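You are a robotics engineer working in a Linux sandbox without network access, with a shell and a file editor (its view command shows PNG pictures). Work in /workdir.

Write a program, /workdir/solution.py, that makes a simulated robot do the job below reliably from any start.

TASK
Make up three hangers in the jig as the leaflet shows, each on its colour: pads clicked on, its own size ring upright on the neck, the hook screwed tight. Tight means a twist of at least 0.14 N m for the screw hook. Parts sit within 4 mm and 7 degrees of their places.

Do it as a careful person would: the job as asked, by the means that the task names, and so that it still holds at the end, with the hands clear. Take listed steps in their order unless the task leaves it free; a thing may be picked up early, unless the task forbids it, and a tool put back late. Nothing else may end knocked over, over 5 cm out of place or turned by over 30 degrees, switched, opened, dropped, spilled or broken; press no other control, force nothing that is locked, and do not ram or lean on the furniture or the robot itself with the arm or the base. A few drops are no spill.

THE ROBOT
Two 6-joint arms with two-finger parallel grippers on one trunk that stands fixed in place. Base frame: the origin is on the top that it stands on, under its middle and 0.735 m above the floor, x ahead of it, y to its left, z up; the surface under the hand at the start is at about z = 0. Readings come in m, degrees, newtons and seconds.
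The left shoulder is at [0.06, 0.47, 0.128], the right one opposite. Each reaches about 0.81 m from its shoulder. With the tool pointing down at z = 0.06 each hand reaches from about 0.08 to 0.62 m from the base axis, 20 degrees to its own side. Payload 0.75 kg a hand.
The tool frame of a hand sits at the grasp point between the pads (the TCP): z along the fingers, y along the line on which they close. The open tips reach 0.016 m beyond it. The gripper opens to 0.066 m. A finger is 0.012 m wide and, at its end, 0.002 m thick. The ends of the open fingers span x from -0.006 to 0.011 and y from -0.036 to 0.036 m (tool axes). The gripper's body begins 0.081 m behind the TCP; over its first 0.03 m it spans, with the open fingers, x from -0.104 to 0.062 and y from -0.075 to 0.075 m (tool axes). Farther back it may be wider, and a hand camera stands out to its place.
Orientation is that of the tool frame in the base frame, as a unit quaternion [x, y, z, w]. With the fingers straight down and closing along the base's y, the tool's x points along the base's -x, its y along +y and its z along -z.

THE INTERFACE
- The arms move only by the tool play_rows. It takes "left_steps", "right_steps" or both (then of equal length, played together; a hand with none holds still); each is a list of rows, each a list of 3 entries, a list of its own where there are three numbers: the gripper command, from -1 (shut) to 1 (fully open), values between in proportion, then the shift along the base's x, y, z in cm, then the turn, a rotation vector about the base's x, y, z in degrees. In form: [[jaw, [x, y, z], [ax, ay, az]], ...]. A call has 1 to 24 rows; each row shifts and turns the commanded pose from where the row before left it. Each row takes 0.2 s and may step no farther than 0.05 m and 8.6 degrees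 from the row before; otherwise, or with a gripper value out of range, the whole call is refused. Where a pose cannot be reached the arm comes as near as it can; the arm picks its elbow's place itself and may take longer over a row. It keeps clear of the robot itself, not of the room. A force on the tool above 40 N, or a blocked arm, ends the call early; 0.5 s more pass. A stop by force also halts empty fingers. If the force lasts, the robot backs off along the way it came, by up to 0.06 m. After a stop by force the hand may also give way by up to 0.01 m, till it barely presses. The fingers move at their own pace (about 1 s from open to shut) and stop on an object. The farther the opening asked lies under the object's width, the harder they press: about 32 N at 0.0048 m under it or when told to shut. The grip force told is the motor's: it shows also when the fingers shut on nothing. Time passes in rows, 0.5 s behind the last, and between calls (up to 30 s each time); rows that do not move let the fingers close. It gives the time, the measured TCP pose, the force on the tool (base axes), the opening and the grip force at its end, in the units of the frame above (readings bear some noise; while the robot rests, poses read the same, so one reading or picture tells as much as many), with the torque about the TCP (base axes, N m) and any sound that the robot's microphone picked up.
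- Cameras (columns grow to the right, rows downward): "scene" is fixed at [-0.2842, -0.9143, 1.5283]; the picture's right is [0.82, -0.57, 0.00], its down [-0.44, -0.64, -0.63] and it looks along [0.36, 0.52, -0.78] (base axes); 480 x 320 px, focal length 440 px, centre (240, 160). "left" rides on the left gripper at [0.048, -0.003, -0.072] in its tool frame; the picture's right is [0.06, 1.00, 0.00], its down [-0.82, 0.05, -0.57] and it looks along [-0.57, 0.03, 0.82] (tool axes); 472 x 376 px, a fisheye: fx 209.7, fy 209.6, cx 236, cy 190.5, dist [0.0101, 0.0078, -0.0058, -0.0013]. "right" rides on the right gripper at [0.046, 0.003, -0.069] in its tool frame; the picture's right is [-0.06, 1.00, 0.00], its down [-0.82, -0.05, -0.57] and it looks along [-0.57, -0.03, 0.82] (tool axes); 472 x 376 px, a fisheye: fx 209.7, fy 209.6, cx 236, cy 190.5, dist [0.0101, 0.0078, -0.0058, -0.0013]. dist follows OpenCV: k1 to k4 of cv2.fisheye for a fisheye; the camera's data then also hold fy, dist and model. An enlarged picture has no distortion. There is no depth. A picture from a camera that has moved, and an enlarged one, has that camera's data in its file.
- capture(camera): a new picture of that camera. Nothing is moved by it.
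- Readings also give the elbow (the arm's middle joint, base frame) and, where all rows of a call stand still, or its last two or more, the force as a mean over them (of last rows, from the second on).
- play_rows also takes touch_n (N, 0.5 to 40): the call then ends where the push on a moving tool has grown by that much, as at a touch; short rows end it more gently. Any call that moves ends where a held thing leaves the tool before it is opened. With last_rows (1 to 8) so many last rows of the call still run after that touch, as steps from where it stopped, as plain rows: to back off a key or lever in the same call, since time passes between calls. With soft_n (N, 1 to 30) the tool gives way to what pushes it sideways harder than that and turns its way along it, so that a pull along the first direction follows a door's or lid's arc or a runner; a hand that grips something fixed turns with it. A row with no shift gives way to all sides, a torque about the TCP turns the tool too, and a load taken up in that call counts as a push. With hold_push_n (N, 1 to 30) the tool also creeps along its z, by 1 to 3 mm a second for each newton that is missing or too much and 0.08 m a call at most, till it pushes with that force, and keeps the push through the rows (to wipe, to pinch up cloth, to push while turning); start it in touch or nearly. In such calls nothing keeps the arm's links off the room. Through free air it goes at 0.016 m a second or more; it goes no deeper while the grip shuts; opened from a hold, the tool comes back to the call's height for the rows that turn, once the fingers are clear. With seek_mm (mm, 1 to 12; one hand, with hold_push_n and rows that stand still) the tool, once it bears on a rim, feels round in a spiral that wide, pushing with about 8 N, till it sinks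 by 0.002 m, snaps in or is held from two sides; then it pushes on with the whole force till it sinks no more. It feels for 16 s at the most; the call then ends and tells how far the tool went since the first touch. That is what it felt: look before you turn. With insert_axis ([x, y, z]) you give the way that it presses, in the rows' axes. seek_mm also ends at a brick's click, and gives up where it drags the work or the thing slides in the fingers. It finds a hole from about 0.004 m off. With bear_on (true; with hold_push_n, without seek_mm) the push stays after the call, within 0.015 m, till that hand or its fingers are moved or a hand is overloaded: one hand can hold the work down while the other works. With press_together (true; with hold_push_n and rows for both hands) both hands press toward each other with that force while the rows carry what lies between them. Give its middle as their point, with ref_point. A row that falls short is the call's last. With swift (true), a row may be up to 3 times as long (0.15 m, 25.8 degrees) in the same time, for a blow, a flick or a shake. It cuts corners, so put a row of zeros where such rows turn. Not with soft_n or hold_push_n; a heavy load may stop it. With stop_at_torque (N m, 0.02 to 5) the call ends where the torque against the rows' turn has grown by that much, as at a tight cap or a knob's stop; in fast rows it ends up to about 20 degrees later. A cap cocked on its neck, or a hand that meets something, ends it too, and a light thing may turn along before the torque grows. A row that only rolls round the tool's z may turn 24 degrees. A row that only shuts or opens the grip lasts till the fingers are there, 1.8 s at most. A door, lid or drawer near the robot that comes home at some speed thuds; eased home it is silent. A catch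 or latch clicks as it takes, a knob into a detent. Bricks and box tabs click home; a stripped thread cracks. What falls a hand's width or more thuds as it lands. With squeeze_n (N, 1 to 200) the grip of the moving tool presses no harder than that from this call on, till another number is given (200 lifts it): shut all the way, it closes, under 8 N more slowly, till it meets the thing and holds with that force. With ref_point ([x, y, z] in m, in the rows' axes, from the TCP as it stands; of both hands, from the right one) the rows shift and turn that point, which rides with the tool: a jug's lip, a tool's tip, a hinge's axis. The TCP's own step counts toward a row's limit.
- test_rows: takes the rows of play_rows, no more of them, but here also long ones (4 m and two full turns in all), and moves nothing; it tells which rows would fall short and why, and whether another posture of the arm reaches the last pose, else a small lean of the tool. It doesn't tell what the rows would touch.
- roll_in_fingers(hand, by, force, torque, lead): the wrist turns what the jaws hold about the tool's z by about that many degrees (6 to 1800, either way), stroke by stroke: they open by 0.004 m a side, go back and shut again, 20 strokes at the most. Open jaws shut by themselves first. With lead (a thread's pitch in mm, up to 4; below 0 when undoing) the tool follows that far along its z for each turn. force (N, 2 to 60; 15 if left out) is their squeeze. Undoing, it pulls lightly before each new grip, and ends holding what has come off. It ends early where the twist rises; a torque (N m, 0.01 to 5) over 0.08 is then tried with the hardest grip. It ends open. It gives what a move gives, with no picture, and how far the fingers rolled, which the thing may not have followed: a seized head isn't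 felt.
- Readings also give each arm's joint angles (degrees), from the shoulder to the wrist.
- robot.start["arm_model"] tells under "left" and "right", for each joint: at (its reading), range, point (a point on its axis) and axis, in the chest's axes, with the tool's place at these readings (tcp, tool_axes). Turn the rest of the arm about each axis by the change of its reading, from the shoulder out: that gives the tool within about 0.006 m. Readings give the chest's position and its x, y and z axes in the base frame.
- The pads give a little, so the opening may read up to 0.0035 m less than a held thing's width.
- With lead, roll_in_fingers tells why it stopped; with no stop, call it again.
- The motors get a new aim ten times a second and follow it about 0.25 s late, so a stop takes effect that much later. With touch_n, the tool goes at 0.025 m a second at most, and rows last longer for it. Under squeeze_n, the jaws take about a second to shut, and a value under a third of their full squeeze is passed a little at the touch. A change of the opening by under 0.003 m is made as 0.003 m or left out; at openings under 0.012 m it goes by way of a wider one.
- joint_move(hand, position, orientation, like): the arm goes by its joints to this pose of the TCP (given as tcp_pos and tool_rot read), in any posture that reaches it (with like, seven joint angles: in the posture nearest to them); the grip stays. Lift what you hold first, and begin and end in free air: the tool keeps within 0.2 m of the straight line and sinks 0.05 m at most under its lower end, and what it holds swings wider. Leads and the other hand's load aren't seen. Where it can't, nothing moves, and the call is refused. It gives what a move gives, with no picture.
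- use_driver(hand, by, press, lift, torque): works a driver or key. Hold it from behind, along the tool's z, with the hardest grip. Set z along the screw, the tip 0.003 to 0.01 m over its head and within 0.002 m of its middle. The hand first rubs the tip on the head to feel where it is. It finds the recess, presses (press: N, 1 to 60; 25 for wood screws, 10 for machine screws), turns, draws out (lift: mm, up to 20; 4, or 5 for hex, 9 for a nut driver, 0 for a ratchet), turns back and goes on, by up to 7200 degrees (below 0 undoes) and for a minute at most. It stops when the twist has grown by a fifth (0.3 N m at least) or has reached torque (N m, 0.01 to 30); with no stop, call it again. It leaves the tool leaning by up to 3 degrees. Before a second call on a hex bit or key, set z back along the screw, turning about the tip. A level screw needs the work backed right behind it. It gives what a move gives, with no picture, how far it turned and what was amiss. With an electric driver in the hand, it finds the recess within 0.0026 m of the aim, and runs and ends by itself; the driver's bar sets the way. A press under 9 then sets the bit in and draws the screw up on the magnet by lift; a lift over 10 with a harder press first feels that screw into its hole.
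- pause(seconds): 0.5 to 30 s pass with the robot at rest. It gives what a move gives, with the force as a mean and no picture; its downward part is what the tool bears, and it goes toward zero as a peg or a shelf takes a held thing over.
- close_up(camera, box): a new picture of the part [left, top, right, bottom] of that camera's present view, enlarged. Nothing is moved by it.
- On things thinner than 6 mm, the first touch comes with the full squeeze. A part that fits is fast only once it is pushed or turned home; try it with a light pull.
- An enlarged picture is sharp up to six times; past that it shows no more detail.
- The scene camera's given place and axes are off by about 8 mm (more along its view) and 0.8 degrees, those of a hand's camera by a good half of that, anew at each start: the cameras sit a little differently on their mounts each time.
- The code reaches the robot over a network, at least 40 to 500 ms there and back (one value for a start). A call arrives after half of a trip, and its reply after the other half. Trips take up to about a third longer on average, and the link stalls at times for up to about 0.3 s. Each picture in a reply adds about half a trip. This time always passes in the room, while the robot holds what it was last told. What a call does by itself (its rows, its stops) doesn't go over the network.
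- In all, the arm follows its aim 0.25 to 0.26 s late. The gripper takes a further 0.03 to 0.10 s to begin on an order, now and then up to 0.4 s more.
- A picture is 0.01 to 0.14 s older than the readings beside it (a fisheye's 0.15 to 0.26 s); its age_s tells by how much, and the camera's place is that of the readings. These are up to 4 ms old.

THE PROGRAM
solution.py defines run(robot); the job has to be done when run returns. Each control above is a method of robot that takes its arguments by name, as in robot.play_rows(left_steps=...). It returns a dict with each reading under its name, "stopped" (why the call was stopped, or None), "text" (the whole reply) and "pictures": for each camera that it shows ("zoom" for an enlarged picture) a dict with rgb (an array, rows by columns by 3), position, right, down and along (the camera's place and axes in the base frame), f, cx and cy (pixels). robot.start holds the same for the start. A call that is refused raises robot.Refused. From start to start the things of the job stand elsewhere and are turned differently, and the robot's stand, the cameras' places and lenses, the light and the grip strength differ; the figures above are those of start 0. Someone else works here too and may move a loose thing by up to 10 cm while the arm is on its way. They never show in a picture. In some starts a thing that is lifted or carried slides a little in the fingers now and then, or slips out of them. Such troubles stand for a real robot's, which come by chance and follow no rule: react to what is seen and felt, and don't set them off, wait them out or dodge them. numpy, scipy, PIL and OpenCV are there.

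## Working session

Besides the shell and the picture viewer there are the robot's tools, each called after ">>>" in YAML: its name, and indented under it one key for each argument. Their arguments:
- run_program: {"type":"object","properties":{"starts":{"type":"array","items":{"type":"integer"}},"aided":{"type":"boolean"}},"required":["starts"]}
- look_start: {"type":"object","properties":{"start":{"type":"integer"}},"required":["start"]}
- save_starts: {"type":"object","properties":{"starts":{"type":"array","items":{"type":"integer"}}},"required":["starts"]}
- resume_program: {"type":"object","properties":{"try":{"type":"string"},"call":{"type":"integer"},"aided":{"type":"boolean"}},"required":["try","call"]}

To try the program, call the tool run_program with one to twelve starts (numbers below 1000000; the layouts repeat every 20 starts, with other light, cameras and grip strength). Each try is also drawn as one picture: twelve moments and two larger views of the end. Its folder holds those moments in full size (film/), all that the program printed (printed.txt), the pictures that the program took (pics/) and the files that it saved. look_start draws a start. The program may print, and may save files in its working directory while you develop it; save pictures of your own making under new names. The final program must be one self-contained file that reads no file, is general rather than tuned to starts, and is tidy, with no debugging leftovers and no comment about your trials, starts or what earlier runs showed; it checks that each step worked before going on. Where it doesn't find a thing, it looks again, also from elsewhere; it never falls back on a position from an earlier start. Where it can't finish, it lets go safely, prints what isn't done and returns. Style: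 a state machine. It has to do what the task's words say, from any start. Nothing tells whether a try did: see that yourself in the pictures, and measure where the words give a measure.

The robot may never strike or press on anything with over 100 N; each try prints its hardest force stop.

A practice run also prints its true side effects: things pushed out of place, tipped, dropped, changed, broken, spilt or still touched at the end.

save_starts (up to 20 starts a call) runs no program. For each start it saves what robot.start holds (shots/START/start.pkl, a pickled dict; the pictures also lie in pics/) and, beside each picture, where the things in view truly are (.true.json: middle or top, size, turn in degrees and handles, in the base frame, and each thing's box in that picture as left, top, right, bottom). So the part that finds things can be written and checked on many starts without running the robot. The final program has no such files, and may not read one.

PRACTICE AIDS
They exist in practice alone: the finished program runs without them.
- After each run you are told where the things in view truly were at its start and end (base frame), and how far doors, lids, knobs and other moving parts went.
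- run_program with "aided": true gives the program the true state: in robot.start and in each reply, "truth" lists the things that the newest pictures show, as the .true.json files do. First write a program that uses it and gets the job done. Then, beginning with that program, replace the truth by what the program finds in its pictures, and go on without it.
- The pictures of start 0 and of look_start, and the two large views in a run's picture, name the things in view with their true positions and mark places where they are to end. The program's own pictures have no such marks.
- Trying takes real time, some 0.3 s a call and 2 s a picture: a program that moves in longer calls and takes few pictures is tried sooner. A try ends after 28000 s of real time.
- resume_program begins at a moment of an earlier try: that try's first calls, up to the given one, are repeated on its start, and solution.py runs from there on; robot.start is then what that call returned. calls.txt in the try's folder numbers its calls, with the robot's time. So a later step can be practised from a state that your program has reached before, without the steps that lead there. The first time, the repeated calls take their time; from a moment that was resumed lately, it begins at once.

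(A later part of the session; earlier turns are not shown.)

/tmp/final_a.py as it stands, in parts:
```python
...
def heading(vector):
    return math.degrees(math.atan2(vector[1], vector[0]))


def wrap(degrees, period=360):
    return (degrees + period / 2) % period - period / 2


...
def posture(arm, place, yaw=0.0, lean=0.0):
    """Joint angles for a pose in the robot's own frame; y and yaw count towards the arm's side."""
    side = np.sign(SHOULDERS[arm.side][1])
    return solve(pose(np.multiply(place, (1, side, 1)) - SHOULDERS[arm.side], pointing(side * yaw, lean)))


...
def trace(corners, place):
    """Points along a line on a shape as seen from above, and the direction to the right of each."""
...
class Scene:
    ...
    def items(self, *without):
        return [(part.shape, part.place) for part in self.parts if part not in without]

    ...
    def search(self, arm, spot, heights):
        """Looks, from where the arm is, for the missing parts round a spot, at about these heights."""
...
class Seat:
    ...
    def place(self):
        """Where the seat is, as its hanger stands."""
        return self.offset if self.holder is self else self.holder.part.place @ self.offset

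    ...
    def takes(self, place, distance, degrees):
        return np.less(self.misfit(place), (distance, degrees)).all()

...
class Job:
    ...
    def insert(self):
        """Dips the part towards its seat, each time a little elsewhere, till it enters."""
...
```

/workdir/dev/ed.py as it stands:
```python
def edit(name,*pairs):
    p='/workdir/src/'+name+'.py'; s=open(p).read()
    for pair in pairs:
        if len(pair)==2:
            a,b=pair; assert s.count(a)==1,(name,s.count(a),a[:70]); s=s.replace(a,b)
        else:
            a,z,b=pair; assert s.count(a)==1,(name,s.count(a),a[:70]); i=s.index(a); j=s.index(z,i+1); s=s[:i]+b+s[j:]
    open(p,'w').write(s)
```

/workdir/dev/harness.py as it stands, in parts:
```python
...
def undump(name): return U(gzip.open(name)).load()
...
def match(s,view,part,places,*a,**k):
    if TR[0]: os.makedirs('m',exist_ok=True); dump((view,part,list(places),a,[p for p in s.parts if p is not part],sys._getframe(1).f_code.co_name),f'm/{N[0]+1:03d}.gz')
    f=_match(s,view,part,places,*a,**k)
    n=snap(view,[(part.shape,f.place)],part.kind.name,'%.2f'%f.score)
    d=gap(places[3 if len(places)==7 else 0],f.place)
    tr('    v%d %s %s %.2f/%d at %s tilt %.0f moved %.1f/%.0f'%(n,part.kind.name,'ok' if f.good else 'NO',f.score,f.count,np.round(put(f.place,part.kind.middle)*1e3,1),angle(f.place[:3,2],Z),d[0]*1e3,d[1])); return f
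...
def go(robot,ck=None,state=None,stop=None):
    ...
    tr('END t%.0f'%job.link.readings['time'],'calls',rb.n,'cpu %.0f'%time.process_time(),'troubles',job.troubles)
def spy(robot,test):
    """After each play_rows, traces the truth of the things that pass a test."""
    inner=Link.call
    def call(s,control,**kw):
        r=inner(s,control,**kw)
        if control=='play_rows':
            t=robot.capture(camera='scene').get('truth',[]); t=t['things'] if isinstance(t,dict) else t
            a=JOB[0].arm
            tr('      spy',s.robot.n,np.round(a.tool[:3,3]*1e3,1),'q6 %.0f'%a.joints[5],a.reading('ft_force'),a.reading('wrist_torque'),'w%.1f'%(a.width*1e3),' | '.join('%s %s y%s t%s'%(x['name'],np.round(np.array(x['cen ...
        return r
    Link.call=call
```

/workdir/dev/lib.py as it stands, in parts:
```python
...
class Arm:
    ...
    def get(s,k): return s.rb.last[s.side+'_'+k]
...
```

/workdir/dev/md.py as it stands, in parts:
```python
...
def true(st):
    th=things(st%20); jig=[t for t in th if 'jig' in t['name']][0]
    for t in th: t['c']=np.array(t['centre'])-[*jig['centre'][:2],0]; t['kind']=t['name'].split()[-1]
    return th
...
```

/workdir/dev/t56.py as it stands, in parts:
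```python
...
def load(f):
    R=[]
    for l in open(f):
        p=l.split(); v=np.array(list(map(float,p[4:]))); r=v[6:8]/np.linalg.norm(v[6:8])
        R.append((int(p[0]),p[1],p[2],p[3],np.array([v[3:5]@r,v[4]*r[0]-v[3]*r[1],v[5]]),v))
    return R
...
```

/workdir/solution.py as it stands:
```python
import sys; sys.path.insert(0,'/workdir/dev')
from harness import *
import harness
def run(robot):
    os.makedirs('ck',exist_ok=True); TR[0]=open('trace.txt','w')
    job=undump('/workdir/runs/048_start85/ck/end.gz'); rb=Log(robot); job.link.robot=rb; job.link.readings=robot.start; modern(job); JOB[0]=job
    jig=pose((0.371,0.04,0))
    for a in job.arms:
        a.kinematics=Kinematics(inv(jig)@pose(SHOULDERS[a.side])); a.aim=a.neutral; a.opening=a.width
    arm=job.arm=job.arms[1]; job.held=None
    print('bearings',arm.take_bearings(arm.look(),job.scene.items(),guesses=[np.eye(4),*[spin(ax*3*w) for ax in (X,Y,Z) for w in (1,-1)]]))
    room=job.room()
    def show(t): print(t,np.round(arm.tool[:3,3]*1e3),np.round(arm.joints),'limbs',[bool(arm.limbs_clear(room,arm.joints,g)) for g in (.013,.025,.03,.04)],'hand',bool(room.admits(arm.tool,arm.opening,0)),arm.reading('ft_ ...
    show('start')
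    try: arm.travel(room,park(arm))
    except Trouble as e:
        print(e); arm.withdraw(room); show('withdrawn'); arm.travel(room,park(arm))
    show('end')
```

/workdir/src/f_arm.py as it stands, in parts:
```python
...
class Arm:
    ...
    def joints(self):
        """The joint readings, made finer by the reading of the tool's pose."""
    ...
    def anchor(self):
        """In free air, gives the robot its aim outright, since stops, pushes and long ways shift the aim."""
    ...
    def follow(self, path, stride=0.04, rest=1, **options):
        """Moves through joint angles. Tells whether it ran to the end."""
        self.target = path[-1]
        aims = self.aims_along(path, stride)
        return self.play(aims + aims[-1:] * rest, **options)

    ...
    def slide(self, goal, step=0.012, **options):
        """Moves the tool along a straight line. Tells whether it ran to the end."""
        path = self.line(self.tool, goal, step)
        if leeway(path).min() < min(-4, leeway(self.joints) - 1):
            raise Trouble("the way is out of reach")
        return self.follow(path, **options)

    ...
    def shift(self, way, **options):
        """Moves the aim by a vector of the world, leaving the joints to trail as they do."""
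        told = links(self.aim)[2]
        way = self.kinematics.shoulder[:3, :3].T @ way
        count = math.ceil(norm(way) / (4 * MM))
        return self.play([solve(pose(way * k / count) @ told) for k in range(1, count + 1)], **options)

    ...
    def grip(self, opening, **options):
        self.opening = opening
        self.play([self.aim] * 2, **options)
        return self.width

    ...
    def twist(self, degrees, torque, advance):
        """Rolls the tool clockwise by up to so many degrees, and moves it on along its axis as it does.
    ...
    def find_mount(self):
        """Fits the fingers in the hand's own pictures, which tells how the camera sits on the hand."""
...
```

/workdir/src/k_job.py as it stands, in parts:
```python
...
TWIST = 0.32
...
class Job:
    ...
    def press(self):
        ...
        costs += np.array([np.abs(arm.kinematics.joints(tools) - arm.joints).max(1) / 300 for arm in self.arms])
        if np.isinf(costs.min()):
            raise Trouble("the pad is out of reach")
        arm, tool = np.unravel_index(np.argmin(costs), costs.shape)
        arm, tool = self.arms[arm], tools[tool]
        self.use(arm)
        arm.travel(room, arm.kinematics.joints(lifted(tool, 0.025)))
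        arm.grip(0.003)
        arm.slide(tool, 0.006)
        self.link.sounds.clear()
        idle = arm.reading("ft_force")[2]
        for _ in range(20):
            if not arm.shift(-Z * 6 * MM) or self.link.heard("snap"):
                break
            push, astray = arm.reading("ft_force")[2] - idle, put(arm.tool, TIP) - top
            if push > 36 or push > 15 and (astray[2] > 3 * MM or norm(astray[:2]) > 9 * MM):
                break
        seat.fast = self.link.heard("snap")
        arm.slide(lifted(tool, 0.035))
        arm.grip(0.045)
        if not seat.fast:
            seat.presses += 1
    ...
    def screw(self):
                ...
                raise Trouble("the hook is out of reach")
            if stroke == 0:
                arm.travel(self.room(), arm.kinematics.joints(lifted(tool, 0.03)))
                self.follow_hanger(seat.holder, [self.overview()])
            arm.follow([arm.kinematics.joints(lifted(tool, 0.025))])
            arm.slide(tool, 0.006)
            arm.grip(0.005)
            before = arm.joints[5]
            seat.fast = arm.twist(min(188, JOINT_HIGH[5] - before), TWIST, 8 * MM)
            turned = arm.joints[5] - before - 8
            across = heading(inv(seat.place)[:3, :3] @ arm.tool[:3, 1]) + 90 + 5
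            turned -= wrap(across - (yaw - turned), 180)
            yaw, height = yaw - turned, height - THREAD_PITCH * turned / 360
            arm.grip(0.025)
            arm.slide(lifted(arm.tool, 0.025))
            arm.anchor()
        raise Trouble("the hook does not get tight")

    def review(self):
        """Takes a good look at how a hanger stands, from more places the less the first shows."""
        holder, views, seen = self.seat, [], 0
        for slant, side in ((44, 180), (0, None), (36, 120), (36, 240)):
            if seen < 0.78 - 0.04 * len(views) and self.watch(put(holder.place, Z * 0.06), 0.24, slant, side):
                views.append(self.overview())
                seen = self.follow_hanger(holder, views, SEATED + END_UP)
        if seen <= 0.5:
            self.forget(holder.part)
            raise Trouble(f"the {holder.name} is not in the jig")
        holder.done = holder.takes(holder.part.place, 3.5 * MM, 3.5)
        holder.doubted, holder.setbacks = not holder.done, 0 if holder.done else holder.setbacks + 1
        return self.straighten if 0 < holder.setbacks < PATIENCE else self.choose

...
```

```bash
cd /workdir/dev; cat > /tmp/e.py <<'E'
from ed import edit
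edit('f_arm',
('''    def anchor(self):
        """In free air, gives the robot its aim outright, since stops, pushes and long ways shift the aim."""
        aim = self.neutral
''','''    def anchor(self, joints=None):
        """In free air, gives the robot its aim outright, since stops, pushes and long ways shift the aim.

        Given a posture, the arm goes there by its joints, as it can even with a straight elbow.
        """
        aim = self.neutral if joints is None else joints - sag(joints)
'''))
edit('g_setup',
('''        arm.anchor()
        arm.follow([posture(arm, place, yaw, lean)], rest=2)
        if arm.find_mount():
''','''        joints = posture(arm, place, yaw, lean)
        arm.anchor(joints)
        arm.follow([joints], rest=2)
        if arm.find_mount():
'''))
E
python3 - < /tmp/e.py; cd /workdir; cat > /tmp/y.py <<'E'
import sys; sys.path.insert(0,'/workdir/dev')
from harness import *
for d in sorted(glob.glob('/workdir/runs/04[0-9]*')+glob.glob('/workdir/runs/05[0-4]*')):
    f=d+'/ck/end.gz'
    if not os.path.exists(f): continue
    try: job=undump(f)
    except Exception as e: continue
    out=[]
    for s in job.seats:
        if s.kind is HOOK_KIND and s.part and s.fast: out.append('%s %.0f'%(s.name[12:15],wrap(heading((inv(s.place)@s.part.place)[:3,0]),180)))
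    if out: print(os.path.basename(d),out)
E
python3 /tmp/y.py
```

```text
042_start60 ['yel -48', 'red -1', 'blu 1']
042_start61 ['yel 0', 'red -1', 'blu -1']
042_start62 ['yel 0', 'red -2', 'blu -1']
042_start63 ['yel 0', 'red -1', 'blu -1']
042_start66 ['red -3', 'blu -3']
042_start67 ['yel -1', 'red -2', 'blu -2']
042_start68 ['yel -1', 'red -2', 'blu -4']
042_start71 ['yel -1', 'red -1', 'blu -3']
042_start72 ['yel 1', 'red -2', 'blu -3']
042_start73 ['yel -2', 'red -1', 'blu -1']
043_start67 ['blu -23']
044_start67 ['blu -14']
045_start67 ['blu -7']
046_start67 ['blu -1']
047_start66 ['yel 1', 'red -2', 'blu -3']
048_start74 ['yel -1', 'red -3', 'blu -1']
048_start75 ['yel -57', 'red -1', 'blu 1']
048_start76 ['yel -1', 'red -2', 'blu -3']
048_start77 ['yel 31', 'red -1', 'blu -2']
048_start78 ['red -0', 'blu -12']
048_start79 ['yel -1', 'red -2', 'blu -3']
048_start80 ['yel -2', 'red -1', 'blu -3']
048_start84 ['yel -19', 'red -1', 'blu -3']
048_start85 ['yel -0', 'red -0', 'blu -3']
048_start89 ['yel -1', 'red -1', 'blu -2']
049_start75 ['yel -73', 'red -1', 'blu 1']
050_start75 ['yel 80', 'red -1', 'blu 1']
054_start81 ['yel 1', 'red -1', 'blu -6']
054_start82 ['yel 5', 'red -1', 'blu -3']
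054_start83 ['yel -1', 'red 6', 'blu -1']
054_start86 ['yel 0', 'red -1', 'blu -3']
054_start87 ['yel -1', 'red 0', 'blu -2']
054_start88 ['yel -21', 'red -2', 'blu -9']
054_start90 ['yel 0', 'red -1', 'blu -2']
054_start91 ['yel -1', 'red -2', 'blu 2']
054_start92 ['yel -2', 'red 0', 'blu -2']
054_start93 ['yel -3', 'red -1', 'blu -2']
054_start96 ['yel -0', 'red -1', 'blu -1']
054_start98 ['yel -0', 'red -1', 'blu -24']
```

```bash
cd /workdir; cat runs/049_start75/solution.py; cut -c1-210 runs/049_start75/trace.txt | head -40; diff runs/049_start75/src/f_arm.py runs/050_start75/src/f_arm.py; diff runs/049_start75/src/k_job.py runs/050_start75/src/k_job.py; cat runs/050_start75/solution.py; cut -c1-210 runs/050_start75/trace.txt | head -24; python3 - <<'E'
import json
d=json.load(open('/workdir/shots/0/pics/000_right.true.json')) if __import__('os').path.exists('/workdir/shots/0/pics/000_right.true.json') else None
print(str(d)[:900])
E
```

```text
import sys; sys.path.insert(0,'/workdir/dev')
from harness import *
def run(robot):
    spy(robot,lambda x:x['name']=='screw hook' and abs(x['centre'][0]-0.29)<0.02)
    go(robot,ck=('048_start75',837),state='screw',stop=lambda job,name:name!='screw')
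837 t1299 screw
      spy 839 [-80.8  -0.7 234.2] q6 -27 [-2.3, -3.9, -1.2] [0.14, -0.04, 0.02] w25.2 screw hook [289.  -9. 156.] y89.0 t0
    v1 follow 0.88 [-79.8   0.6  31. ] lean 0.1
      spy 842 [-81.1  -0.2 228.8] q6 -27 [4.8, 9.6, 3.2] [-0.17, 0.03, -0.01] w25.2 screw hook [289.  -9. 156.] y89.0 t0
      spy 843 [-79.3  -0.8 203.7] q6 -27 [5.1, 8.6, 2.2] [-0.1, 0.14, 0.01] w25.2 screw hook [289.  -9. 156.] y89.0 t0
      spy 844 [-79.7  -0.6 204.1] q6 -27 [4.8, 8.8, 2.1] [-0.16, 0.01, 0.0] w4.4 screw hook [290.  -9. 156.] y90.0 t1
      spy 845 [-77.2   0.5 193.7] q6 160 [2.1, 1.7, 2.5] [-0.11, 0.02, 0.04] w4.6 screw hook [291.  -9. 156.] y-91.0 t1
    twist -27>160 False 0.0046
      spy 846 [-77.7  -0.3 192.1] q6 161 [-3.7, -7.2, -3.5] [0.17, -0.04, 0.0] w25.4 screw hook [289.  -9. 156.] y-91.0 t0
      spy 847 [-77.8  -0.7 217. ] q6 161 [-3.5, -8.2, -4.0] [0.16, -0.07, 0.01] w25.4 screw hook [289.  -9. 156.] y-91.0 t0
      spy 849 [-81.   -1.2 230.5] q6 -24 [2.6, 6.1, 1.0] [-0.08, 0.11, -0.03] w25.4 screw hook [289.  -9. 156.] y-91.0 t0
      spy 850 [-80.4  -0.5 203.9] q6 -25 [5.7, 9.2, 2.8] [-0.09, 0.1, 0.01] w25.4 screw hook [289.  -9. 156.] y-91.0 t0
      spy 851 [-81.   -0.2 204.1] q6 -25 [2.6, 5.9, 0.9] [0.05, -0.08, -0.03] w4.8 screw hook [289.  -9. 156.] y-91.0 t0
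      spy 852 [-79.    0.7 195.1] q6 163 [-0.8, -2.1, 0.1] [0.04, -0.1, 0.04] w5.3 screw hook [290.  -9. 155.] y87.0 t1
    twist -25>163 False 0.0053
      spy 853 [-78.9   1.  194.1] q6 163 [0.5, 2.7, 2.2] [-0.12, 0.08, 0.03] w25.2 screw hook [289.  -9. 155.] y87.0 t0
      spy 854 [-79.4   0.4 219.4] q6 163 [-4.0, -7.8, -4.0] [0.12, -0.05, 0.02] w25.2 screw hook [289.  -9. 155.] y87.0 t0
      spy 856 [-79.9  -0.7 230. ] q6 -22 [1.5, 3.6, -0.6] [0.03, -0.07, -0.03] w25.2 screw hook [289.  -9. 155.] y87.0 t0
      spy 857 [-80.7   0.1 204.2] q6 -22 [5.5, 9.7, 2.4] [-0.16, 0.01, 0.02] w25.2 screw hook [289.  -9. 155.] y87.0 t0
      spy 858 [-81.    0.3 204.5] q6 -22 [2.4, 6.2, -0.2] [0.05, -0.04, 0.02] w4.6 screw hook [289.  -9. 155.] y87.0 t0
      spy 859 [-77.1   1.4 196.3] q6 165 [0.6, -1.0, 3.1] [-0.18, 0.05, 0.05] w4.6 screw hook [292.  -9. 155.] y-97.0 t1
    twist -22>165 False 0.0046
      spy 860 [-76.9   1.2 194.9] q6 165 [-2.8, -4.5, -1.2] [0.17, -0.08, -0.01] w24.8 screw hook [289.  -9. 155.] y-97.0 t0
      spy 861 [-77.6   2.3 220.3] q6 165 [-3.4, -7.2, -4.4] [0.14, -0.07, 0.0] w24.8 screw hook [289.  -9. 155.] y-97.0 t0
      spy 863 [-81.5  -2.1 226.5] q6 -20 [4.2, 7.2, 1.1] [0.13, -0.13, -0.02] w24.8 screw hook [289.  -9. 155.] y-97.0 t0
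      spy 864 [-81.2  -2.2 204.8] q6 -20 [3.8, 8.2, 2.5] [-0.15, 0.07, 0.02] w24.8 screw hook [289.  -9. 155.] y-97.0 t0
      spy 865 [-81.5  -2.3 205. ] q6 -20 [4.0, 7.1, 1.9] [-0.11, -0.02, 0.0] w5.5 screw hook [289.  -9. 155.] y-97.0 t0
      spy 866 [-79.1  -1.3 196.6] q6 168 [2.3, 1.8, 3.8] [-0.1, 0.1, 0.04] w4.6 screw hook [290.  -9. 154.] y79.0 t1
    twist -20>168 False 0.0046
      spy 867 [-79.5  -1.5 194.9] q6 168 [-1.5, -3.3, -1.1] [0.12, -0.08, 0.02] w24.6 screw hook [289.  -9. 154.] y79.0 t0
      spy 868 [-79.7  -2.1 221.1] q6 168 [-5.1, -7.8, -5.1] [0.1, -0.08, 0.03] w24.6 screw hook [289.  -9. 154.] y79.0 t0
      spy 870 [-80.5  -1.3 225.6] q6 -17 [-2.3, -3.7, -1.3] [0.03, -0.06, -0.03] w24.6 screw hook [289.  -9. 154.] y79.0 t0
      spy 871 [-80.6  -0.4 200.3] q6 -17 [4.9, 9.7, 2.7] [-0.12, 0.01, 0.0] w24.6 screw hook [289.  -9. 154.] y79.0 t0
      spy 872 [-80.9  -0.5 200.6] q6 -17 [2.4, 4.4, -1.3] [0.12, -0.08, -0.01] w5.3 screw hook [289.  -9. 154.] y79.0 t0
      spy 873 [-78.9   0.4 190.2] q6 169 [-3.0, -2.5, 1.1] [0.06, -0.02, 0.04] w4.8 screw hook [290.  -9. 154.] y-96.0 t1
    twist -17>169 False 0.0048
      spy 874 [-79.1  -0.4 190.1] q6 169 [-2.7, -5.9, -2.5] [0.09, -0.09, -0.02] w25.0 screw hook [289.  -9. 154.] y-96.0 t0
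      spy 875 [-79.2  -0.7 214. ] q6 169 [-4.7, -8.0, -3.1] [0.13, -0.1, 0.01] w25.0 screw hook [289.  -9. 154.] y-96.0 t0
      spy 877 [-80.2  -1.  225.5] q6 -16 [-2.0, -5.3, -4.2] [0.15, -0.04, -0.02] w25.0 screw hook [289.  -9. 154.] y-96.0 t0
      spy 878 [-79.5  -0.7 201.4] q6 -17 [4.3, 8.8, 2.2] [-0.13, 0.03, 0.0] w25.0 screw hook [289.  -9. 154.] y-96.0 t0
245,247c245,248
<                 goal = self.kinematics.joints(backed(self.tool, -advance * left / 180))
<                 goal[5] = self.joints[5] + left
<                 self.follow([self.joints + (goal - self.joints) / 8, goal], rest=0, stop_at_torque=0.15)
---
>                 first, goal = self.kinematics.joints(np.array([backed(self.tool, -advance * share * left / 180)
>                                                                for share in (0.25, 1)]))
>                 first[5], goal[5] = self.joints[5], self.joints[5] + left
>                 self.follow([first, first, first, goal], rest=0, stop_at_torque=0.15)
import sys; sys.path.insert(0,'/workdir/dev')
from harness import *
def run(robot):
    go(robot,ck=('048_start75',837),state='screw',stop=lambda job,name:name!='screw')
837 t1299 screw
    v1 follow 0.82 [-79.7   0.1  31. ] lean 0.0
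    twist -27>161 False 0.0046
    twist -24>163 False 0.0046
    twist -22>166 False 0.005
    twist -19>169 False 0.0055
    twist -16>169 False 0.005
    twist -16>169 False 0.0046
    twist -17>169 False 0.0063
    twist -16>169 False 0.005
    twist -16>169 False 0.0046
    twist -16>169 False 0.005
    twist -16>169 False 0.0046
    twist -17>169 False 0.0053
    ! 941 stopped in row 19 (right hand): the arm was blocked; the commanded pose is now the measured one
    twist -17>79 True 0.0134
STOP 944
Not done: hook of the yellow hanger
END t1558 calls 944 cpu 2 troubles 0
{'time_s': 0.0, 'things': [{'name': 'yellow hanger', 'centre': [0.37, 0.367, 0.055], 'size': [0.28, 0.022, 0.088], 'yaw': 0.0, 'tilt': 0, 'foot_top_z': [0.011, 0.099], 'box': [406, 90, 463, 189]}, {'name': 'yellow size ring', 'centre': [0.404, -0.148, 0.019], 'size': [0.027, 0.027, 0.015], 'yaw': -45.0, 'tilt': 0, 'foot_top_z': [0.011, 0.026], 'box': [213, 147, 230, 166]}, {'name': 'red hanger', 'centre': [0.417, 0.445, 0.055], 'size': [0.28, 0.022, 0.088], 'yaw': 3.0, 'tilt': 0, 'foot_top_z': [0.011, 0.099], 'box': [439, 124, 465, 198]}, {'name': 'red size ring', 'centre': [0.187, -0.049, 0.013], 'size': [0.027, 0.027, 0.015], 'yaw': -85.0, 'tilt': 90, 'foot_top_z': [-0.005, 0.03], 'box': [281, 21, 304, 36]}, {'name': 'blue hanger', 'centre': [0.37, 0.305, 0.055], 'size': [0.28, 0.022, 0.088], 'yaw': 0.0, 'tilt': 0, 'foot_top_z': [0.011, 0.099], 'box': [391, 84, 452, 190]}, {'name': 'bl
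```

```bash
cd /workdir; cat > /tmp/y2.py <<'E'
import sys,re; sys.path.insert(0,'/workdir/dev')
from harness import *
rows=[]
for d in sorted(glob.glob('/workdir/runs/042*')+glob.glob('/workdir/runs/048*')+glob.glob('/workdir/runs/054*')):
    f=d+'/ck/end.gz'
    if not os.path.exists(f): continue
    job=undump(f); yaw={s.name:wrap(heading((inv(s.place)@s.part.place)[:3,0]),180) for s in job.seats if s.kind is HOOK_KIND and s.part and s.fast}
    cur=None; last={}; n={}
    for l in open(d+'/trace.txt'):
        m=re.match(r'  > (hook of the \w+ hanger) (\w+)',l)
        if m: cur=m[1]; side=m[2]
        elif l.startswith('  > '): cur=None
        if cur and 'peck' in l: last[cur]=side[0]+l.strip()[4:]; n[cur]=n.get(cur,0)+1
        if cur and 'twist' in l: n[cur+'t']=n.get(cur+'t',0)+1
    for k,v in yaw.items():
        h=float(re.search(r'\[([^\]]*)\]',last[k])[1].split()[2])
        rows.append((h,'%s %s yaw %4.0f pecks %d strokes %d %s'%(os.path.basename(d)[:3]+d[-2:],k[12:15],v,n[k],n.get(k+'t',0),last[k])))
for h,r in sorted(rows):
    if abs(float(r.split()[3]))>4.5 or h>6.6: print(r)
print(len(rows),np.percentile([h for h,_ in rows],[5,25,50,75,95]))
E
python3 /tmp/y2.py
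```

```text
04260 yel yaw  -48 pecks 5 strokes 12 r [ 7.7 -3.9  3.7] [0.1, -0.8, 0.1] 0.012
04877 yel yaw   31 pecks 2 strokes 13 r [0.2 0.1 5.2] [-1.7, -1.1, 5.9] 0.0182
05488 yel yaw  -21 pecks 7 strokes 12 l [ 0.8 -0.5  5.3] [-1.7, 0.3, 3.9] 0.0181
04884 yel yaw  -19 pecks 2 strokes 12 l [0.5 0.  5.4] [-0.8, 0.3, 4.3] 0.0184
04878 blu yaw  -12 pecks 3 strokes 12 l [-0.7  0.3  5.8] [-0.2, -0.7, 5.4] 0.0183
05488 blu yaw   -9 pecks 15 strokes 12 l [ 1.5 -0.8  5.9] [-0.2, -1.3, 6.6] 0.0181
05498 blu yaw  -24 pecks 2 strokes 13 l [-0.2 -1.2  5.9] [-0.3, 0.1, 4.5] 0.0183
04875 yel yaw  -57 pecks 2 strokes 13 r [ 1.2 -0.2  6.1] [-1.0, -1.2, 4.3] 0.0181
05492 red yaw    0 pecks 7 strokes 12 r [ 1.  -0.4  6.7] [-0.1, 2.0, 4.7] 0.0183
05492 yel yaw   -2 pecks 3 strokes 12 l [ 2.1 -0.4  6.7] [0.6, -0.8, 1.2] 0.0187
04879 yel yaw   -1 pecks 2 strokes 12 l [ 0.2 -0.2  6.8] [0.2, 0.2, 6.5] 0.0184
05490 yel yaw    0 pecks 2 strokes 12 l [ 1.6 -0.6  6.9] [-0.1, -0.6, 5.3] 0.0182
04884 red yaw   -1 pecks 3 strokes 12 r [0.9 0.1 7. ] [-0.3, 1.5, 5.0] 0.0182
04884 blu yaw   -3 pecks 5 strokes 12 l [0.9 0.7 7.1] [-0.4, -0.4, 4.7] 0.018
05483 red yaw    6 pecks 2 strokes 12 r [0.5 0.2 7.1] [-0.7, -0.7, 4.9] 0.0181
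04889 yel yaw   -1 pecks 10 strokes 12 l [ 1.7 -0.4  7.2] [-1.4, -2.4, 7.0] 0.0182
04874 blu yaw   -1 pecks 3 strokes 12 r [1.2 1.  7.4] [-0.3, 0.7, 5.6] 0.018
05481 blu yaw   -6 pecks 7 strokes 12 r [2.  0.2 7.6] [-1.4, 0.5, 5.1] 0.0182
05482 yel yaw    5 pecks 2 strokes 12 r [1.8 0.3 7.6] [0.7, 4.9, 8.8] 0.0182
05487 red yaw    0 pecks 4 strokes 12 r [1.  0.  7.6] [-1.3, -1.1, 5.8] 0.0181
04885 blu yaw   -3 pecks 3 strokes 12 r [0.4 0.3 9.1] [0.0, -1.0, 6.2] 0.0182
94 [5.3 5.6 5.9 6.1 7.3]
```

```bash
cd /workdir/dev; cat > /tmp/e.py <<'E'
from ed import edit
edit('k_job',
('''            arm.slide(tool, 0.006)
            arm.grip(0.005)
            before = arm.joints[5]
''','''            arm.slide(tool, 0.006)
            before = arm.joints[5]
            if stroke == 0:
                self.start_thread()
            arm.grip(0.005)
'''),
('''min(188, JOINT_HIGH[5] - before), TWIST, 8 * MM)''','''min(before + 188, JOINT_HIGH[5]) - arm.joints[5], TWIST, 8 * MM)'''),
('''    def review(self):
''','''    def start_thread(self):
        """Pinches the hook and bears down on it for the first degrees, as it ends up facing where its thread takes."""
        arm = self.arm
        arm.grip(0)
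        arm.shift(-self.seat.place[:3, 2] * 4 * MM)
        arm.twist(30, TWIST, 0)

    def review(self):
'''))
E
python3 - < /tmp/e.py; cd /workdir; cat > dev/yaw.sh <<'E'
#!/bin/bash
# yaw.sh RUN_START CALL X : stub that screws one hook from a checkpoint, spying on the first calls
cat > /workdir/solution.py <<F
import sys; sys.path.insert(0,'/workdir/dev')
from harness import *
def run(robot):
    spy(robot,lambda x:x['name']=='screw hook' and abs(x['centre'][0]-$3)<0.02 and x['centre'][2]>0.1,$2+${4:-14})
    go(robot,ck=('$1',$2),state='screw',stop=lambda job,name:name!='screw')
F
E
chmod +x dev/yaw.sh; python3 - <<'E'
p='/workdir/dev/harness.py'; s=open(p).read()
s=s.replace("def spy(robot,test):","def spy(robot,test,until=1e9):").replace("if control=='play_rows':\n            t=robot","if control=='play_rows' and s.robot.n<=until:\n            t=robot")
open(p,'w').write(s)
E
dev/yaw.sh 048_start75 837 0.29; for r in 048_start77 048_start84 054_start88 054_start98 048_start78 042_start60; do echo $r $(ls runs/$r/ck | grep screw); done
```

```text
048_start77 0693_screw.gz 0821_screw.gz 1029_screw.gz
048_start84 0635_screw.gz 0766_screw.gz 0903_screw.gz
054_start88 0790_screw.gz 0918_screw.gz 1111_screw.gz
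054_start98 0622_screw.gz 0756_screw.gz 0902_screw.gz
048_start78 0642_screw.gz 0772_screw.gz
042_start60 0766_screw.gz 1053_screw.gz 1252_screw.gz
```

>>> resume_program:
  try: "048_start75"
  call: 837
  aided: true

```text
start 75: the program ran to its end; ended at 1543 s after 112 calls; force stops 0; side effects: none; picture: runs/059_start75/film.png
truly, at the start (base frame, m): yellow hanger middle [0.37, 0.267, 0.055], turned 0.0 degrees; yellow size ring middle [0.544, -0.257, 0.014], turned -134.0 degrees; red hanger middle [0.37, 0.329, 0.055], turned 0.0 degrees; red size ring middle [0.511, -0.064, 0.019], turned -35.0 degrees; blue hanger middle [0.316, 0.175, 0.055], turned -6.0 degrees; blue size ring middle [0.356, -0.457, 0.008], turned -109.0 degrees; screw hook middle [0.254, -0.324, 0.018], turned -75.0 degrees; shoulder pad middle [0.255, -0.22, 0.022], turned -90.0 degrees; shoulder pad middle [0.211, -0.104, 0.022], turned 104.0 degrees; screw hook middle [0.485, -0.293, 0.056], turned -55.0 degrees; shoulder pad middle [0.195, -0.282, 0.017], turned -123.0 degrees; shoulder pad middle [0.45, -0.374, 0.022], turned 89.0 degrees; screw hook middle [0.323, -0.21, 0.018], turned 146.0 degrees; shoulder pad middle [0.25, -0.417, 0.022], turned 76.0 degrees; shoulder pad middle [0.365, -0.366, 0.022], turned -15.0 degrees; hanger jig middle [0.37, -0.01, 0.027], turned -90.0 degrees
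truly, at the end (base frame, m): yellow hanger middle [0.289, -0.009, 0.075], turned -91.0 degrees; yellow size ring middle [0.288, -0.009, 0.111], turned -101.0 degrees; red hanger middle [0.369, -0.009, 0.075], turned 89.0 degrees; red size ring middle [0.368, -0.009, 0.111], turned -49.0 degrees; blue hanger middle [0.449, -0.009, 0.075], turned -90.0 degrees; blue size ring middle [0.448, -0.009, 0.111], turned 39.0 degrees; screw hook middle [0.289, -0.009, 0.15], turned 75.0 degrees; shoulder pad middle [0.29, 0.105, 0.059], turned 90.0 degrees; shoulder pad middle [0.45, 0.105, 0.059], turned 90.0 degrees; screw hook middle [0.449, -0.009, 0.15], turned -89.0 degrees; shoulder pad middle [0.368, -0.123, 0.059], turned -91.0 degrees; shoulder pad middle [0.288, -0.123, 0.059], turned 89.0 degrees; screw hook middle [0.369, -0.009, 0.15], turned 89.0 degrees; shoulder pad middle [0.448, -0.123, 0.059], turned -90.0 degrees; shoulder pad middle [0.37, 0.105, 0.059], turned -90.0 degrees; hanger jig middle [0.369, -0.01, 0.027], turned -90.0 degrees
```

```bash
cd /workdir; cut -c1-200 $(ls -d runs/* | tail -1)/trace.txt
```

```text
837 t1299 screw
      spy 839 [-80.7  -1.4 236. ] q6 -27 [-0.2, 0.3, 2.4] [-0.14, 0.07, 0.0] w25.2 screw hook [289.  -9. 156.] y89.0 t0
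    v1 follow 0.88 [-79.7   0.4  31. ] lean 0.0
      spy 842 [-80.4  -0.9 229.8] q6 -27 [1.7, 3.9, 3.2] [-0.16, 0.05, 0.01] w25.2 screw hook [289.  -9. 156.] y89.0 t0
      spy 843 [-80.3  -0.1 203.5] q6 -27 [5.1, 10.5, 2.9] [-0.13, 0.05, -0.04] w25.2 screw hook [289.  -9. 156.] y89.0 t0
      spy 844 [-81.5  -0.9 203.4] q6 -27 [1.2, 3.0, 0.0] [0.19, -0.15, 0.0] w3.2 screw hook [289.  -9. 156.] y90.0 t0
      spy 845 [-81.3  -1.  203.3] q6 -27 [4.9, 8.3, 5.0] [-0.23, 0.04, -0.01] w3.2 screw hook [289.  -9. 156.] y90.0 t0
    shift [-79.7  -1.3 187. ] [4.9, 8.3, 5.0]
      spy 846 [-80.9  -1.3 203.4] q6 3 [3.2, 6.4, 1.2] [-0.22, 0.05, 0.04] w3.2 screw hook [289. -10. 156.] y60.0 t0
    twist -27>3 False 0.0032
      spy 847 [-80.8  -0.8 203.4] q6 3 [1.6, 2.0, 1.6] [-0.14, -0.01, 0.0] w4.4 screw hook [289. -10. 156.] y60.0 t0
      spy 848 [-78.2  -0.9 194.7] q6 161 [-1.2, -3.4, -0.7] [0.13, -0.07, 0.03] w4.6 screw hook [291.  -9. 155.] y-91.0 t1
    twist 3>161 False 0.0046
      spy 849 [-78.4  -1.6 194.5] q6 161 [-2.2, -5.8, -2.9] [0.12, -0.09, -0.02] w24.8 screw hook [289.  -9. 155.] y-91.0 t0
      spy 850 [-78.9  -2.5 219. ] q6 161 [-4.4, -7.2, -3.7] [0.12, -0.09, 0.03] w24.8 screw hook [289.  -9. 155.] y-91.0 t0
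    twist -24>163 False 0.0044
    twist -22>166 False 0.0046
    twist -19>168 False 0.005
    twist -17>169 False 0.0046
    twist -16>169 False 0.0048
    twist -17>168 False 0.005
    twist -17>168 False 0.0044
    twist -17>169 False 0.0053
    twist -16>169 False 0.0048
    twist -17>169 False 0.0044
    ! 925 stopped in row 23 (right hand): the torque grew by the amount asked; the commanded pose is now the measured one
    twist -16>166 False 0.0055
    ! 934 stopped in row 5 (right hand): the torque grew by the amount asked; the commanded pose is now the measured one
    twist -19>4 True 0.0069
STOP 939
Not done: hook of the yellow hanger
END t1543 calls 939 cpu 3 troubles 0
```

```bash
cd /workdir; sed -i 's/arm.shift(-self.seat.place\[:3, 2\] \* 4 \* MM)/arm.shift(-self.seat.place[:3, 2] * 12 * MM)/' src/k_job.py; grep -n "12 \* MM" src/k_job.py
```

```text
608:        arm.shift(-self.seat.place[:3, 2] * 12 * MM)
```

>>> resume_program:
  try: "048_start75"
  call: 837
  aided: true

```text
start 75: the program ran to its end; ended at 1541 s after 112 calls; force stops 0; side effects: none; picture: runs/060_start75/film.png
truly, at the start (base frame, m): yellow hanger middle [0.37, 0.267, 0.055], turned 0.0 degrees; yellow size ring middle [0.544, -0.257, 0.014], turned -134.0 degrees; red hanger middle [0.37, 0.329, 0.055], turned 0.0 degrees; red size ring middle [0.511, -0.064, 0.019], turned -35.0 degrees; blue hanger middle [0.316, 0.175, 0.055], turned -6.0 degrees; blue size ring middle [0.356, -0.457, 0.008], turned -109.0 degrees; screw hook middle [0.254, -0.324, 0.018], turned -75.0 degrees; shoulder pad middle [0.255, -0.22, 0.022], turned -90.0 degrees; shoulder pad middle [0.211, -0.104, 0.022], turned 104.0 degrees; screw hook middle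 [0.485, -0.293, 0.056], turned -55.0 degrees; shoulder pad middle [0.195, -0.282, 0.017], turned -123.0 degrees; shoulder pad middle [0.45, -0.374, 0.022], turned 89.0 degrees; screw hook middle [0.323, -0.21, 0.018], turned 146.0 degrees; shoulder pad middle [0.25, -0.417, 0.022], turned 76.0 degrees; shoulder pad middle [0.365, -0.366, 0.022], turned -15.0 degrees; hanger jig middle [0.37, -0.01, 0.027], turned -90.0 degrees
truly, at the end (base frame, m): yellow hanger middle [0.289, -0.009, 0.075], turned -91.0 degrees; yellow size ring middle [0.288, -0.009, 0.111], turned -102.0 degrees; red hanger middle [0.369, -0.009, 0.075], turned 89.0 degrees; red size ring middle [0.368, -0.009, 0.111], turned -49.0 degrees; blue hanger middle [0.449, -0.009, 0.075], turned -90.0 degrees; blue size ring middle [0.448, -0.009, 0.111], turned 39.0 degrees; screw hook middle [0.289, -0.009, 0.15], turned 75.0 degrees; shoulder pad middle [0.29, 0.105, 0.059], turned 90.0 degrees; shoulder pad middle [0.45, 0.105, 0.059], turned 90.0 degrees; screw hook middle [0.449, -0.009, 0.15], turned -89.0 degrees; shoulder pad middle [0.368, -0.123, 0.059], turned -91.0 degrees; shoulder pad middle [0.288, -0.123, 0.059], turned 89.0 degrees; screw hook middle [0.369, -0.009, 0.15], turned 89.0 degrees; shoulder pad middle [0.448, -0.123, 0.059], turned -90.0 degrees; shoulder pad middle [0.37, 0.105, 0.059], turned -90.0 degrees; hanger jig middle [0.369, -0.01, 0.027], turned -90.0 degrees
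```

```bash
cd /workdir; cut -c1-200 $(ls -d runs/* | tail -1)/trace.txt | sed -n '5,14p;22,30p'
```

```text
      spy 843 [-79.7  -0.5 204.9] q6 -27 [4.7, 8.3, 2.0] [-0.07, 0.05, -0.02] w25.2 screw hook [289.  -9. 156.] y89.0 t0
      spy 844 [-79.9  -0.7 205.1] q6 -27 [3.4, 8.5, 2.4] [-0.1, -0.01, -0.01] w3.4 screw hook [290.  -9. 156.] y90.0 t1
      spy 845 [-80.6  -0.7 204.6] q6 -27 [3.2, 5.8, 9.6] [-0.2, 0.05, -0.03] w3.4 screw hook [289.  -9. 156.] y90.0 t0
    shift [-78.9  -0.8 188.3] [3.2, 5.8, 9.6]
      spy 846 [-80.6  -0.5 204.5] q6 3 [0.6, 0.7, 3.8] [0.03, -0.11, 0.03] w3.2 screw hook [289.  -9. 156.] y60.0 t0
    twist -27>3 False 0.0032
      spy 847 [-80.5   0.  204.5] q6 3 [0.8, 3.4, 1.6] [-0.13, 0.03, -0.02] w4.4 screw hook [289.  -9. 156.] y60.0 t0
      spy 848 [-77.3   0.7 197.3] q6 160 [0.2, -0.1, 3.6] [-0.15, 0.04, 0.03] w5.0 screw hook [292.  -9. 156.] y-92.0 t1
    twist 3>160 False 0.005
      spy 849 [-77.4   0.2 194.1] q6 161 [-3.3, -6.7, -2.5] [0.14, -0.06, -0.02] w25.0 screw hook [289.  -9. 155.] y-92.0 t0
    twist -17>168 False 0.0046
    twist -17>168 False 0.0048
    twist -17>169 False 0.0053
    twist -16>169 False 0.0048
    ! 925 stopped in row 23 (right hand): the torque grew by the amount asked; the commanded pose is now the measured one
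    twist -17>166 False 0.005
    ! 934 stopped in row 5 (right hand): the torque grew by the amount asked; the commanded pose is now the measured one
    twist -19>2 True 0.0061
STOP 939
```

```bash
cd /workdir/dev; cat > /tmp/e.py <<'E'
from ed import edit
edit('k_job',
('''        arm.shift(-self.seat.place[:3, 2] * 12 * MM)
        arm.twist(30, TWIST, 0)
''','''        arm.follow([arm.joints - JOINT[5] * 14])
        arm.shift(-self.seat.place[:3, 2] * 10 * MM)
        arm.twist(50, TWIST, 0)
'''))
E
python3 - < /tmp/e.py; ls /workdir/runs/048_start75/ck | grep screw
```

```text
0571_screw.gz
0695_screw.gz
0837_screw.gz
```

>>> resume_program:
  try: "048_start75"
  call: 837
  aided: true

```text
start 75: the program ran to its end; ended at 1537 s after 108 calls; force stops 0; side effects: none; picture: runs/061_start75/film.png
truly, at the start (base frame, m): yellow hanger middle [0.37, 0.267, 0.055], turned 0.0 degrees; yellow size ring middle [0.544, -0.257, 0.014], turned -134.0 degrees; red hanger middle [0.37, 0.329, 0.055], turned 0.0 degrees; red size ring middle [0.511, -0.064, 0.019], turned -35.0 degrees; blue hanger middle [0.316, 0.175, 0.055], turned -6.0 degrees; blue size ring middle [0.356, -0.457, 0.008], turned -109.0 degrees; screw hook middle [0.254, -0.324, 0.018], turned -75.0 degrees; shoulder pad middle [0.255, -0.22, 0.022], turned -90.0 degrees; shoulder pad middle [0.211, -0.104, 0.022], turned 104.0 degrees; screw hook middle [0.485, -0.293, 0.056], turned -55.0 degrees; shoulder pad middle [0.195, -0.282, 0.017], turned -123.0 degrees; shoulder pad middle [0.45, -0.374, 0.022], turned 89.0 degrees; screw hook middle [0.323, -0.21, 0.018], turned 146.0 degrees; shoulder pad middle [0.25, -0.417, 0.022], turned 76.0 degrees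; shoulder pad middle [0.365, -0.366, 0.022], turned -15.0 degrees; hanger jig middle [0.37, -0.01, 0.027], turned -90.0 degrees
truly, at the end (base frame, m): yellow hanger middle [0.289, -0.008, 0.075], turned -91.0 degrees; yellow size ring middle [0.288, -0.008, 0.111], turned -103.0 degrees; red hanger middle [0.369, -0.009, 0.075], turned 89.0 degrees; red size ring middle [0.368, -0.009, 0.111], turned -49.0 degrees; blue hanger middle [0.449, -0.01, 0.075], turned -90.0 degrees; blue size ring middle [0.448, -0.009, 0.111], turned 39.0 degrees; screw hook middle [0.289, -0.009, 0.15], turned 90.0 degrees; shoulder pad middle [0.29, 0.106, 0.059], turned 90.0 degrees; shoulder pad middle [0.45, 0.104, 0.059], turned 90.0 degrees; screw hook middle [0.449, -0.009, 0.15], turned -89.0 degrees; shoulder pad middle [0.288, -0.122, 0.059], turned 89.0 degrees; screw hook middle [0.369, -0.009, 0.15], turned 89.0 degrees; shoulder pad middle [0.448, -0.123, 0.059], turned -90.0 degrees; shoulder pad middle [0.37, 0.105, 0.059], turned -90.0 degrees; hanger jig middle [0.369, -0.01, 0.027], turned -90.0 degrees; black work board middle [0.368, -0.011, 0.013], turned -90.0 degrees
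```

```bash
cd /workdir; cut -c1-200 $(ls -d runs/* | tail -1)/trace.txt | sed -n '5,14p;24,30p'
```

```text
      spy 843 [-80.2  -0.8 204.3] q6 -27 [4.9, 8.6, 2.2] [-0.1, 0.14, 0.0] w25.2 screw hook [289.  -9. 156.] y89.0 t0
      spy 844 [-80.8  -0.6 204.5] q6 -28 [2.1, 4.8, -0.3] [0.04, -0.04, 0.03] w3.4 screw hook [289.  -9. 156.] y90.0 t0
      spy 845 [-82.4  -0.2 205.3] q6 -41 [4.9, 8.9, 2.6] [-0.05, 0.06, 0.0] w3.4 screw hook [290.  -9. 157.] y104.0 t3
      spy 846 [-81.4  -0.5 204.1] q6 -42 [1.9, 5.5, 7.6] [-0.1, 0.13, -0.02] w3.4 screw hook [289.  -9. 156.] y105.0 t0
    shift [-78.9  -0.4 187.9] [1.9, 5.5, 7.6]
      spy 847 [-82.5  -0.7 203.8] q6 8 [3.4, 5.8, 6.4] [-0.14, 0.12, 0.03] w3.2 screw hook [288.  -9. 156.] y54.0 t1
    twist -42>8 False 0.0032
      spy 848 [-82.2  -0.3 203.8] q6 8 [1.8, 2.7, 1.4] [-0.14, 0.01, 0.02] w4.4 screw hook [288.  -9. 156.] y54.0 t0
      spy 849 [-79.4  -0.5 195. ] q6 161 [0.5, 2.1, 3.3] [-0.12, 0.04, 0.04] w5.0 screw hook [290.  -9. 155.] y-90.0 t1
    twist 8>161 False 0.005
    twist -17>169 False 0.0055
    twist -16>169 False 0.0046
    twist -17>169 False 0.0053
    ! 926 stopped in row 23 (right hand): the torque grew by the amount asked; the commanded pose is now the measured one
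    ! 931 stopped in row 1 (right hand): the held thing left the tool; the commanded pose is now the measured one
    twist -17>162 True 0.005
STOP 934
```

```bash
cd /workdir; dev/yaw.sh 048_start75 571 0.45
```

```text
(no output)
```

>>> resume_program:
  try: "048_start75"
  call: 571
  aided: true

```text
start 75: the program ran to its end; ended at 976 s after 109 calls; force stops 0; side effects: none; picture: runs/062_start75/film.png
truly, at the start (base frame, m): yellow hanger middle [0.37, 0.267, 0.055], turned 0.0 degrees; yellow size ring middle [0.544, -0.257, 0.014], turned -134.0 degrees; red hanger middle [0.37, 0.329, 0.055], turned 0.0 degrees; red size ring middle [0.511, -0.064, 0.019], turned -35.0 degrees; blue hanger middle [0.316, 0.175, 0.055], turned -6.0 degrees; blue size ring middle [0.356, -0.457, 0.008], turned -109.0 degrees; screw hook middle [0.254, -0.324, 0.018], turned -75.0 degrees; shoulder pad middle [0.255, -0.22, 0.022], turned -90.0 degrees; shoulder pad middle [0.211, -0.104, 0.022], turned 104.0 degrees; screw hook middle [0.485, -0.293, 0.056], turned -55.0 degrees; shoulder pad middle [0.195, -0.282, 0.017], turned -123.0 degrees; shoulder pad middle [0.45, -0.374, 0.022], turned 89.0 degrees; screw hook middle [0.323, -0.21, 0.018], turned 146.0 degrees; shoulder pad middle [0.25, -0.417, 0.022], turned 76.0 degrees; shoulder pad middle [0.365, -0.366, 0.022], turned -15.0 degrees; hanger jig middle [0.37, -0.01, 0.027], turned -90.0 degrees
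truly, at the end (base frame, m): yellow hanger middle [0.289, -0.009, 0.075], turned -90.0 degrees; yellow size ring middle [0.288, -0.009, 0.111], turned -103.0 degrees; red hanger middle [0.369, -0.011, 0.075], turned 90.0 degrees; red size ring middle [0.369, -0.011, 0.111], turned -49.0 degrees; blue hanger middle [0.449, -0.01, 0.075], turned -90.0 degrees; blue size ring middle [0.448, -0.01, 0.111], turned 38.0 degrees; screw hook middle [0.251, -0.324, 0.018], turned -76.0 degrees; shoulder pad middle [0.289, 0.105, 0.059], turned 90.0 degrees; shoulder pad middle [0.45, 0.104, 0.059], turned 90.0 degrees; screw hook middle [0.449, -0.01, 0.15], turned -89.0 degrees; shoulder pad middle [0.368, -0.125, 0.059], turned -90.0 degrees; shoulder pad middle [0.288, -0.123, 0.059], turned 90.0 degrees; screw hook middle [0.32, -0.21, 0.018], turned 146.0 degrees; shoulder pad middle [0.448, -0.124, 0.059], turned -90.0 degrees; shoulder pad middle [0.37, 0.103, 0.059], turned -90.0 degrees; hanger jig middle [0.369, -0.01, 0.027], turned -90.0 degrees
```

```bash
cd /workdir; cut -c1-200 $(ls -d runs/* | tail -1)/trace.txt | sed -n '5,14p;24,30p'; dev/yaw.sh 054_start98 622 0.45
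```

```text
      spy 577 [ 75.9  -3.9 202.7] q6 -59 [7.2, 8.3, 1.9] [-0.13, 0.05, -0.02] w25.2 screw hook [449. -11. 156.] y-89.0 t0
      spy 578 [ 74.9  -3.9 203.1] q6 -58 [6.3, 8.9, 2.0] [-0.01, 0.16, -0.25] w5.3 screw hook [450. -11. 156.] y-86.0 t0
      spy 579 [ 74.1  -4.  202.9] q6 -69 [1.9, 2.7, 0.1] [0.35, -0.07, -0.46] w7.3 screw hook [450. -11. 156.] y-86.0 t1
      spy 580 [ 75.2  -4.1 202.6] q6 -69 [6.3, 6.9, 5.9] [0.05, 0.18, -0.46] w7.1 screw hook [451. -11. 156.] y-86.0 t1
    shift [ 83.   -0.  188.8] [6.3, 6.9, 5.9]
      spy 581 [ 74.   -3.3 203.7] q6 -19 [2.5, 3.6, 3.2] [-0.04, -0.01, 0.03] w3.4 screw hook [448. -11. 156.] y-115.0 t0
    twist -69>-19 False 0.0034
      spy 582 [ 73.9  -3.4 203.8] q6 -19 [1.2, 1.0, 1.4] [-0.11, 0.1, -0.04] w4.8 screw hook [448. -11. 156.] y-115.0 t0
      spy 583 [ 80.2  -2.8 198.9] q6 128 [-0.7, -1.7, -0.3] [-0.15, 0.03, 0.05] w5.5 screw hook [451.  -8. 158.] y108.0 t2
    twist -19>128 False 0.0055
    twist -37>150 False 0.0053
    twist -35>153 False 0.005
    twist -33>155 False 0.0053
    ! 660 stopped in row 22 (right hand): the torque grew by the amount asked; the commanded pose is now the measured one
    twist -31>149 True 0.0061
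STOP 669
Not done: hook of the yellow hanger, hook of the red hanger, hook of the blue hanger
```

>>> resume_program:
  try: "054_start98"
  call: 622
  aided: true

```text
start 98: the program ran to its end; ended at 997 s after 115 calls; force stops 0; side effects: none; picture: runs/063_start98/film.png
truly, at the start (base frame, m): yellow hanger middle [0.384, 0.415, 0.051], turned 171.0 degrees; yellow size ring middle [0.377, -0.334, 0.019], turned 104.0 degrees; red hanger middle [0.37, 0.329, 0.055], turned 0.0 degrees; red size ring middle [0.378, -0.236, 0.019], turned -94.0 degrees; blue hanger middle [0.35, 0.206, 0.055], turned 168.0 degrees; blue size ring middle [0.192, -0.226, 0.012], turned -26.0 degrees; screw hook middle [0.545, -0.298, 0.012], turned -45.0 degrees; shoulder pad middle [0.209, -0.013, 0.022], turned 130.0 degrees; shoulder pad middle [0.262, -0.445, 0.017], turned 157.0 degrees; screw hook middle [0.508, -0.438, 0.01], turned 122.0 degrees; shoulder pad middle [0.306, -0.367, 0.022], turned 46.0 degrees; shoulder pad middle [0.211, -0.287, 0.022], turned -16.0 degrees; screw hook middle [0.405, -0.432, 0.013], turned -35.0 degrees; shoulder pad middle [0.263, -0.221, 0.022], turned 111.0 degrees; shoulder pad middle [0.199, -0.375, 0.02], turned 23.0 degrees; hanger jig middle [0.37, -0.01, 0.027], turned -90.0 degrees
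truly, at the end (base frame, m): yellow hanger middle [0.29, -0.01, 0.075], turned 90.0 degrees; yellow size ring middle [0.291, -0.009, 0.111], turned -63.0 degrees; red hanger middle [0.37, -0.011, 0.075], turned 90.0 degrees; red size ring middle [0.37, -0.011, 0.111], turned 34.0 degrees; blue hanger middle [0.45, -0.01, 0.075], turned 90.0 degrees; blue size ring middle [0.449, -0.011, 0.111], turned -176.0 degrees; screw hook middle [0.546, -0.298, 0.012], turned -45.0 degrees; shoulder pad middle [0.45, 0.104, 0.059], turned 90.0 degrees; shoulder pad middle [0.29, -0.124, 0.059], turned -90.0 degrees; screw hook middle [0.508, -0.438, 0.01], turned 122.0 degrees; shoulder pad middle [0.45, -0.124, 0.059], turned -90.0 degrees; shoulder pad middle [0.291, 0.104, 0.059], turned -90.0 degrees; screw hook middle [0.45, -0.01, 0.15], turned 69.0 degrees; shoulder pad middle [0.371, 0.103, 0.059], turned -90.0 degrees; shoulder pad middle [0.37, -0.125, 0.059], turned -90.0 degrees; hanger jig middle [0.371, -0.01, 0.027], turned -90.0 degrees
```

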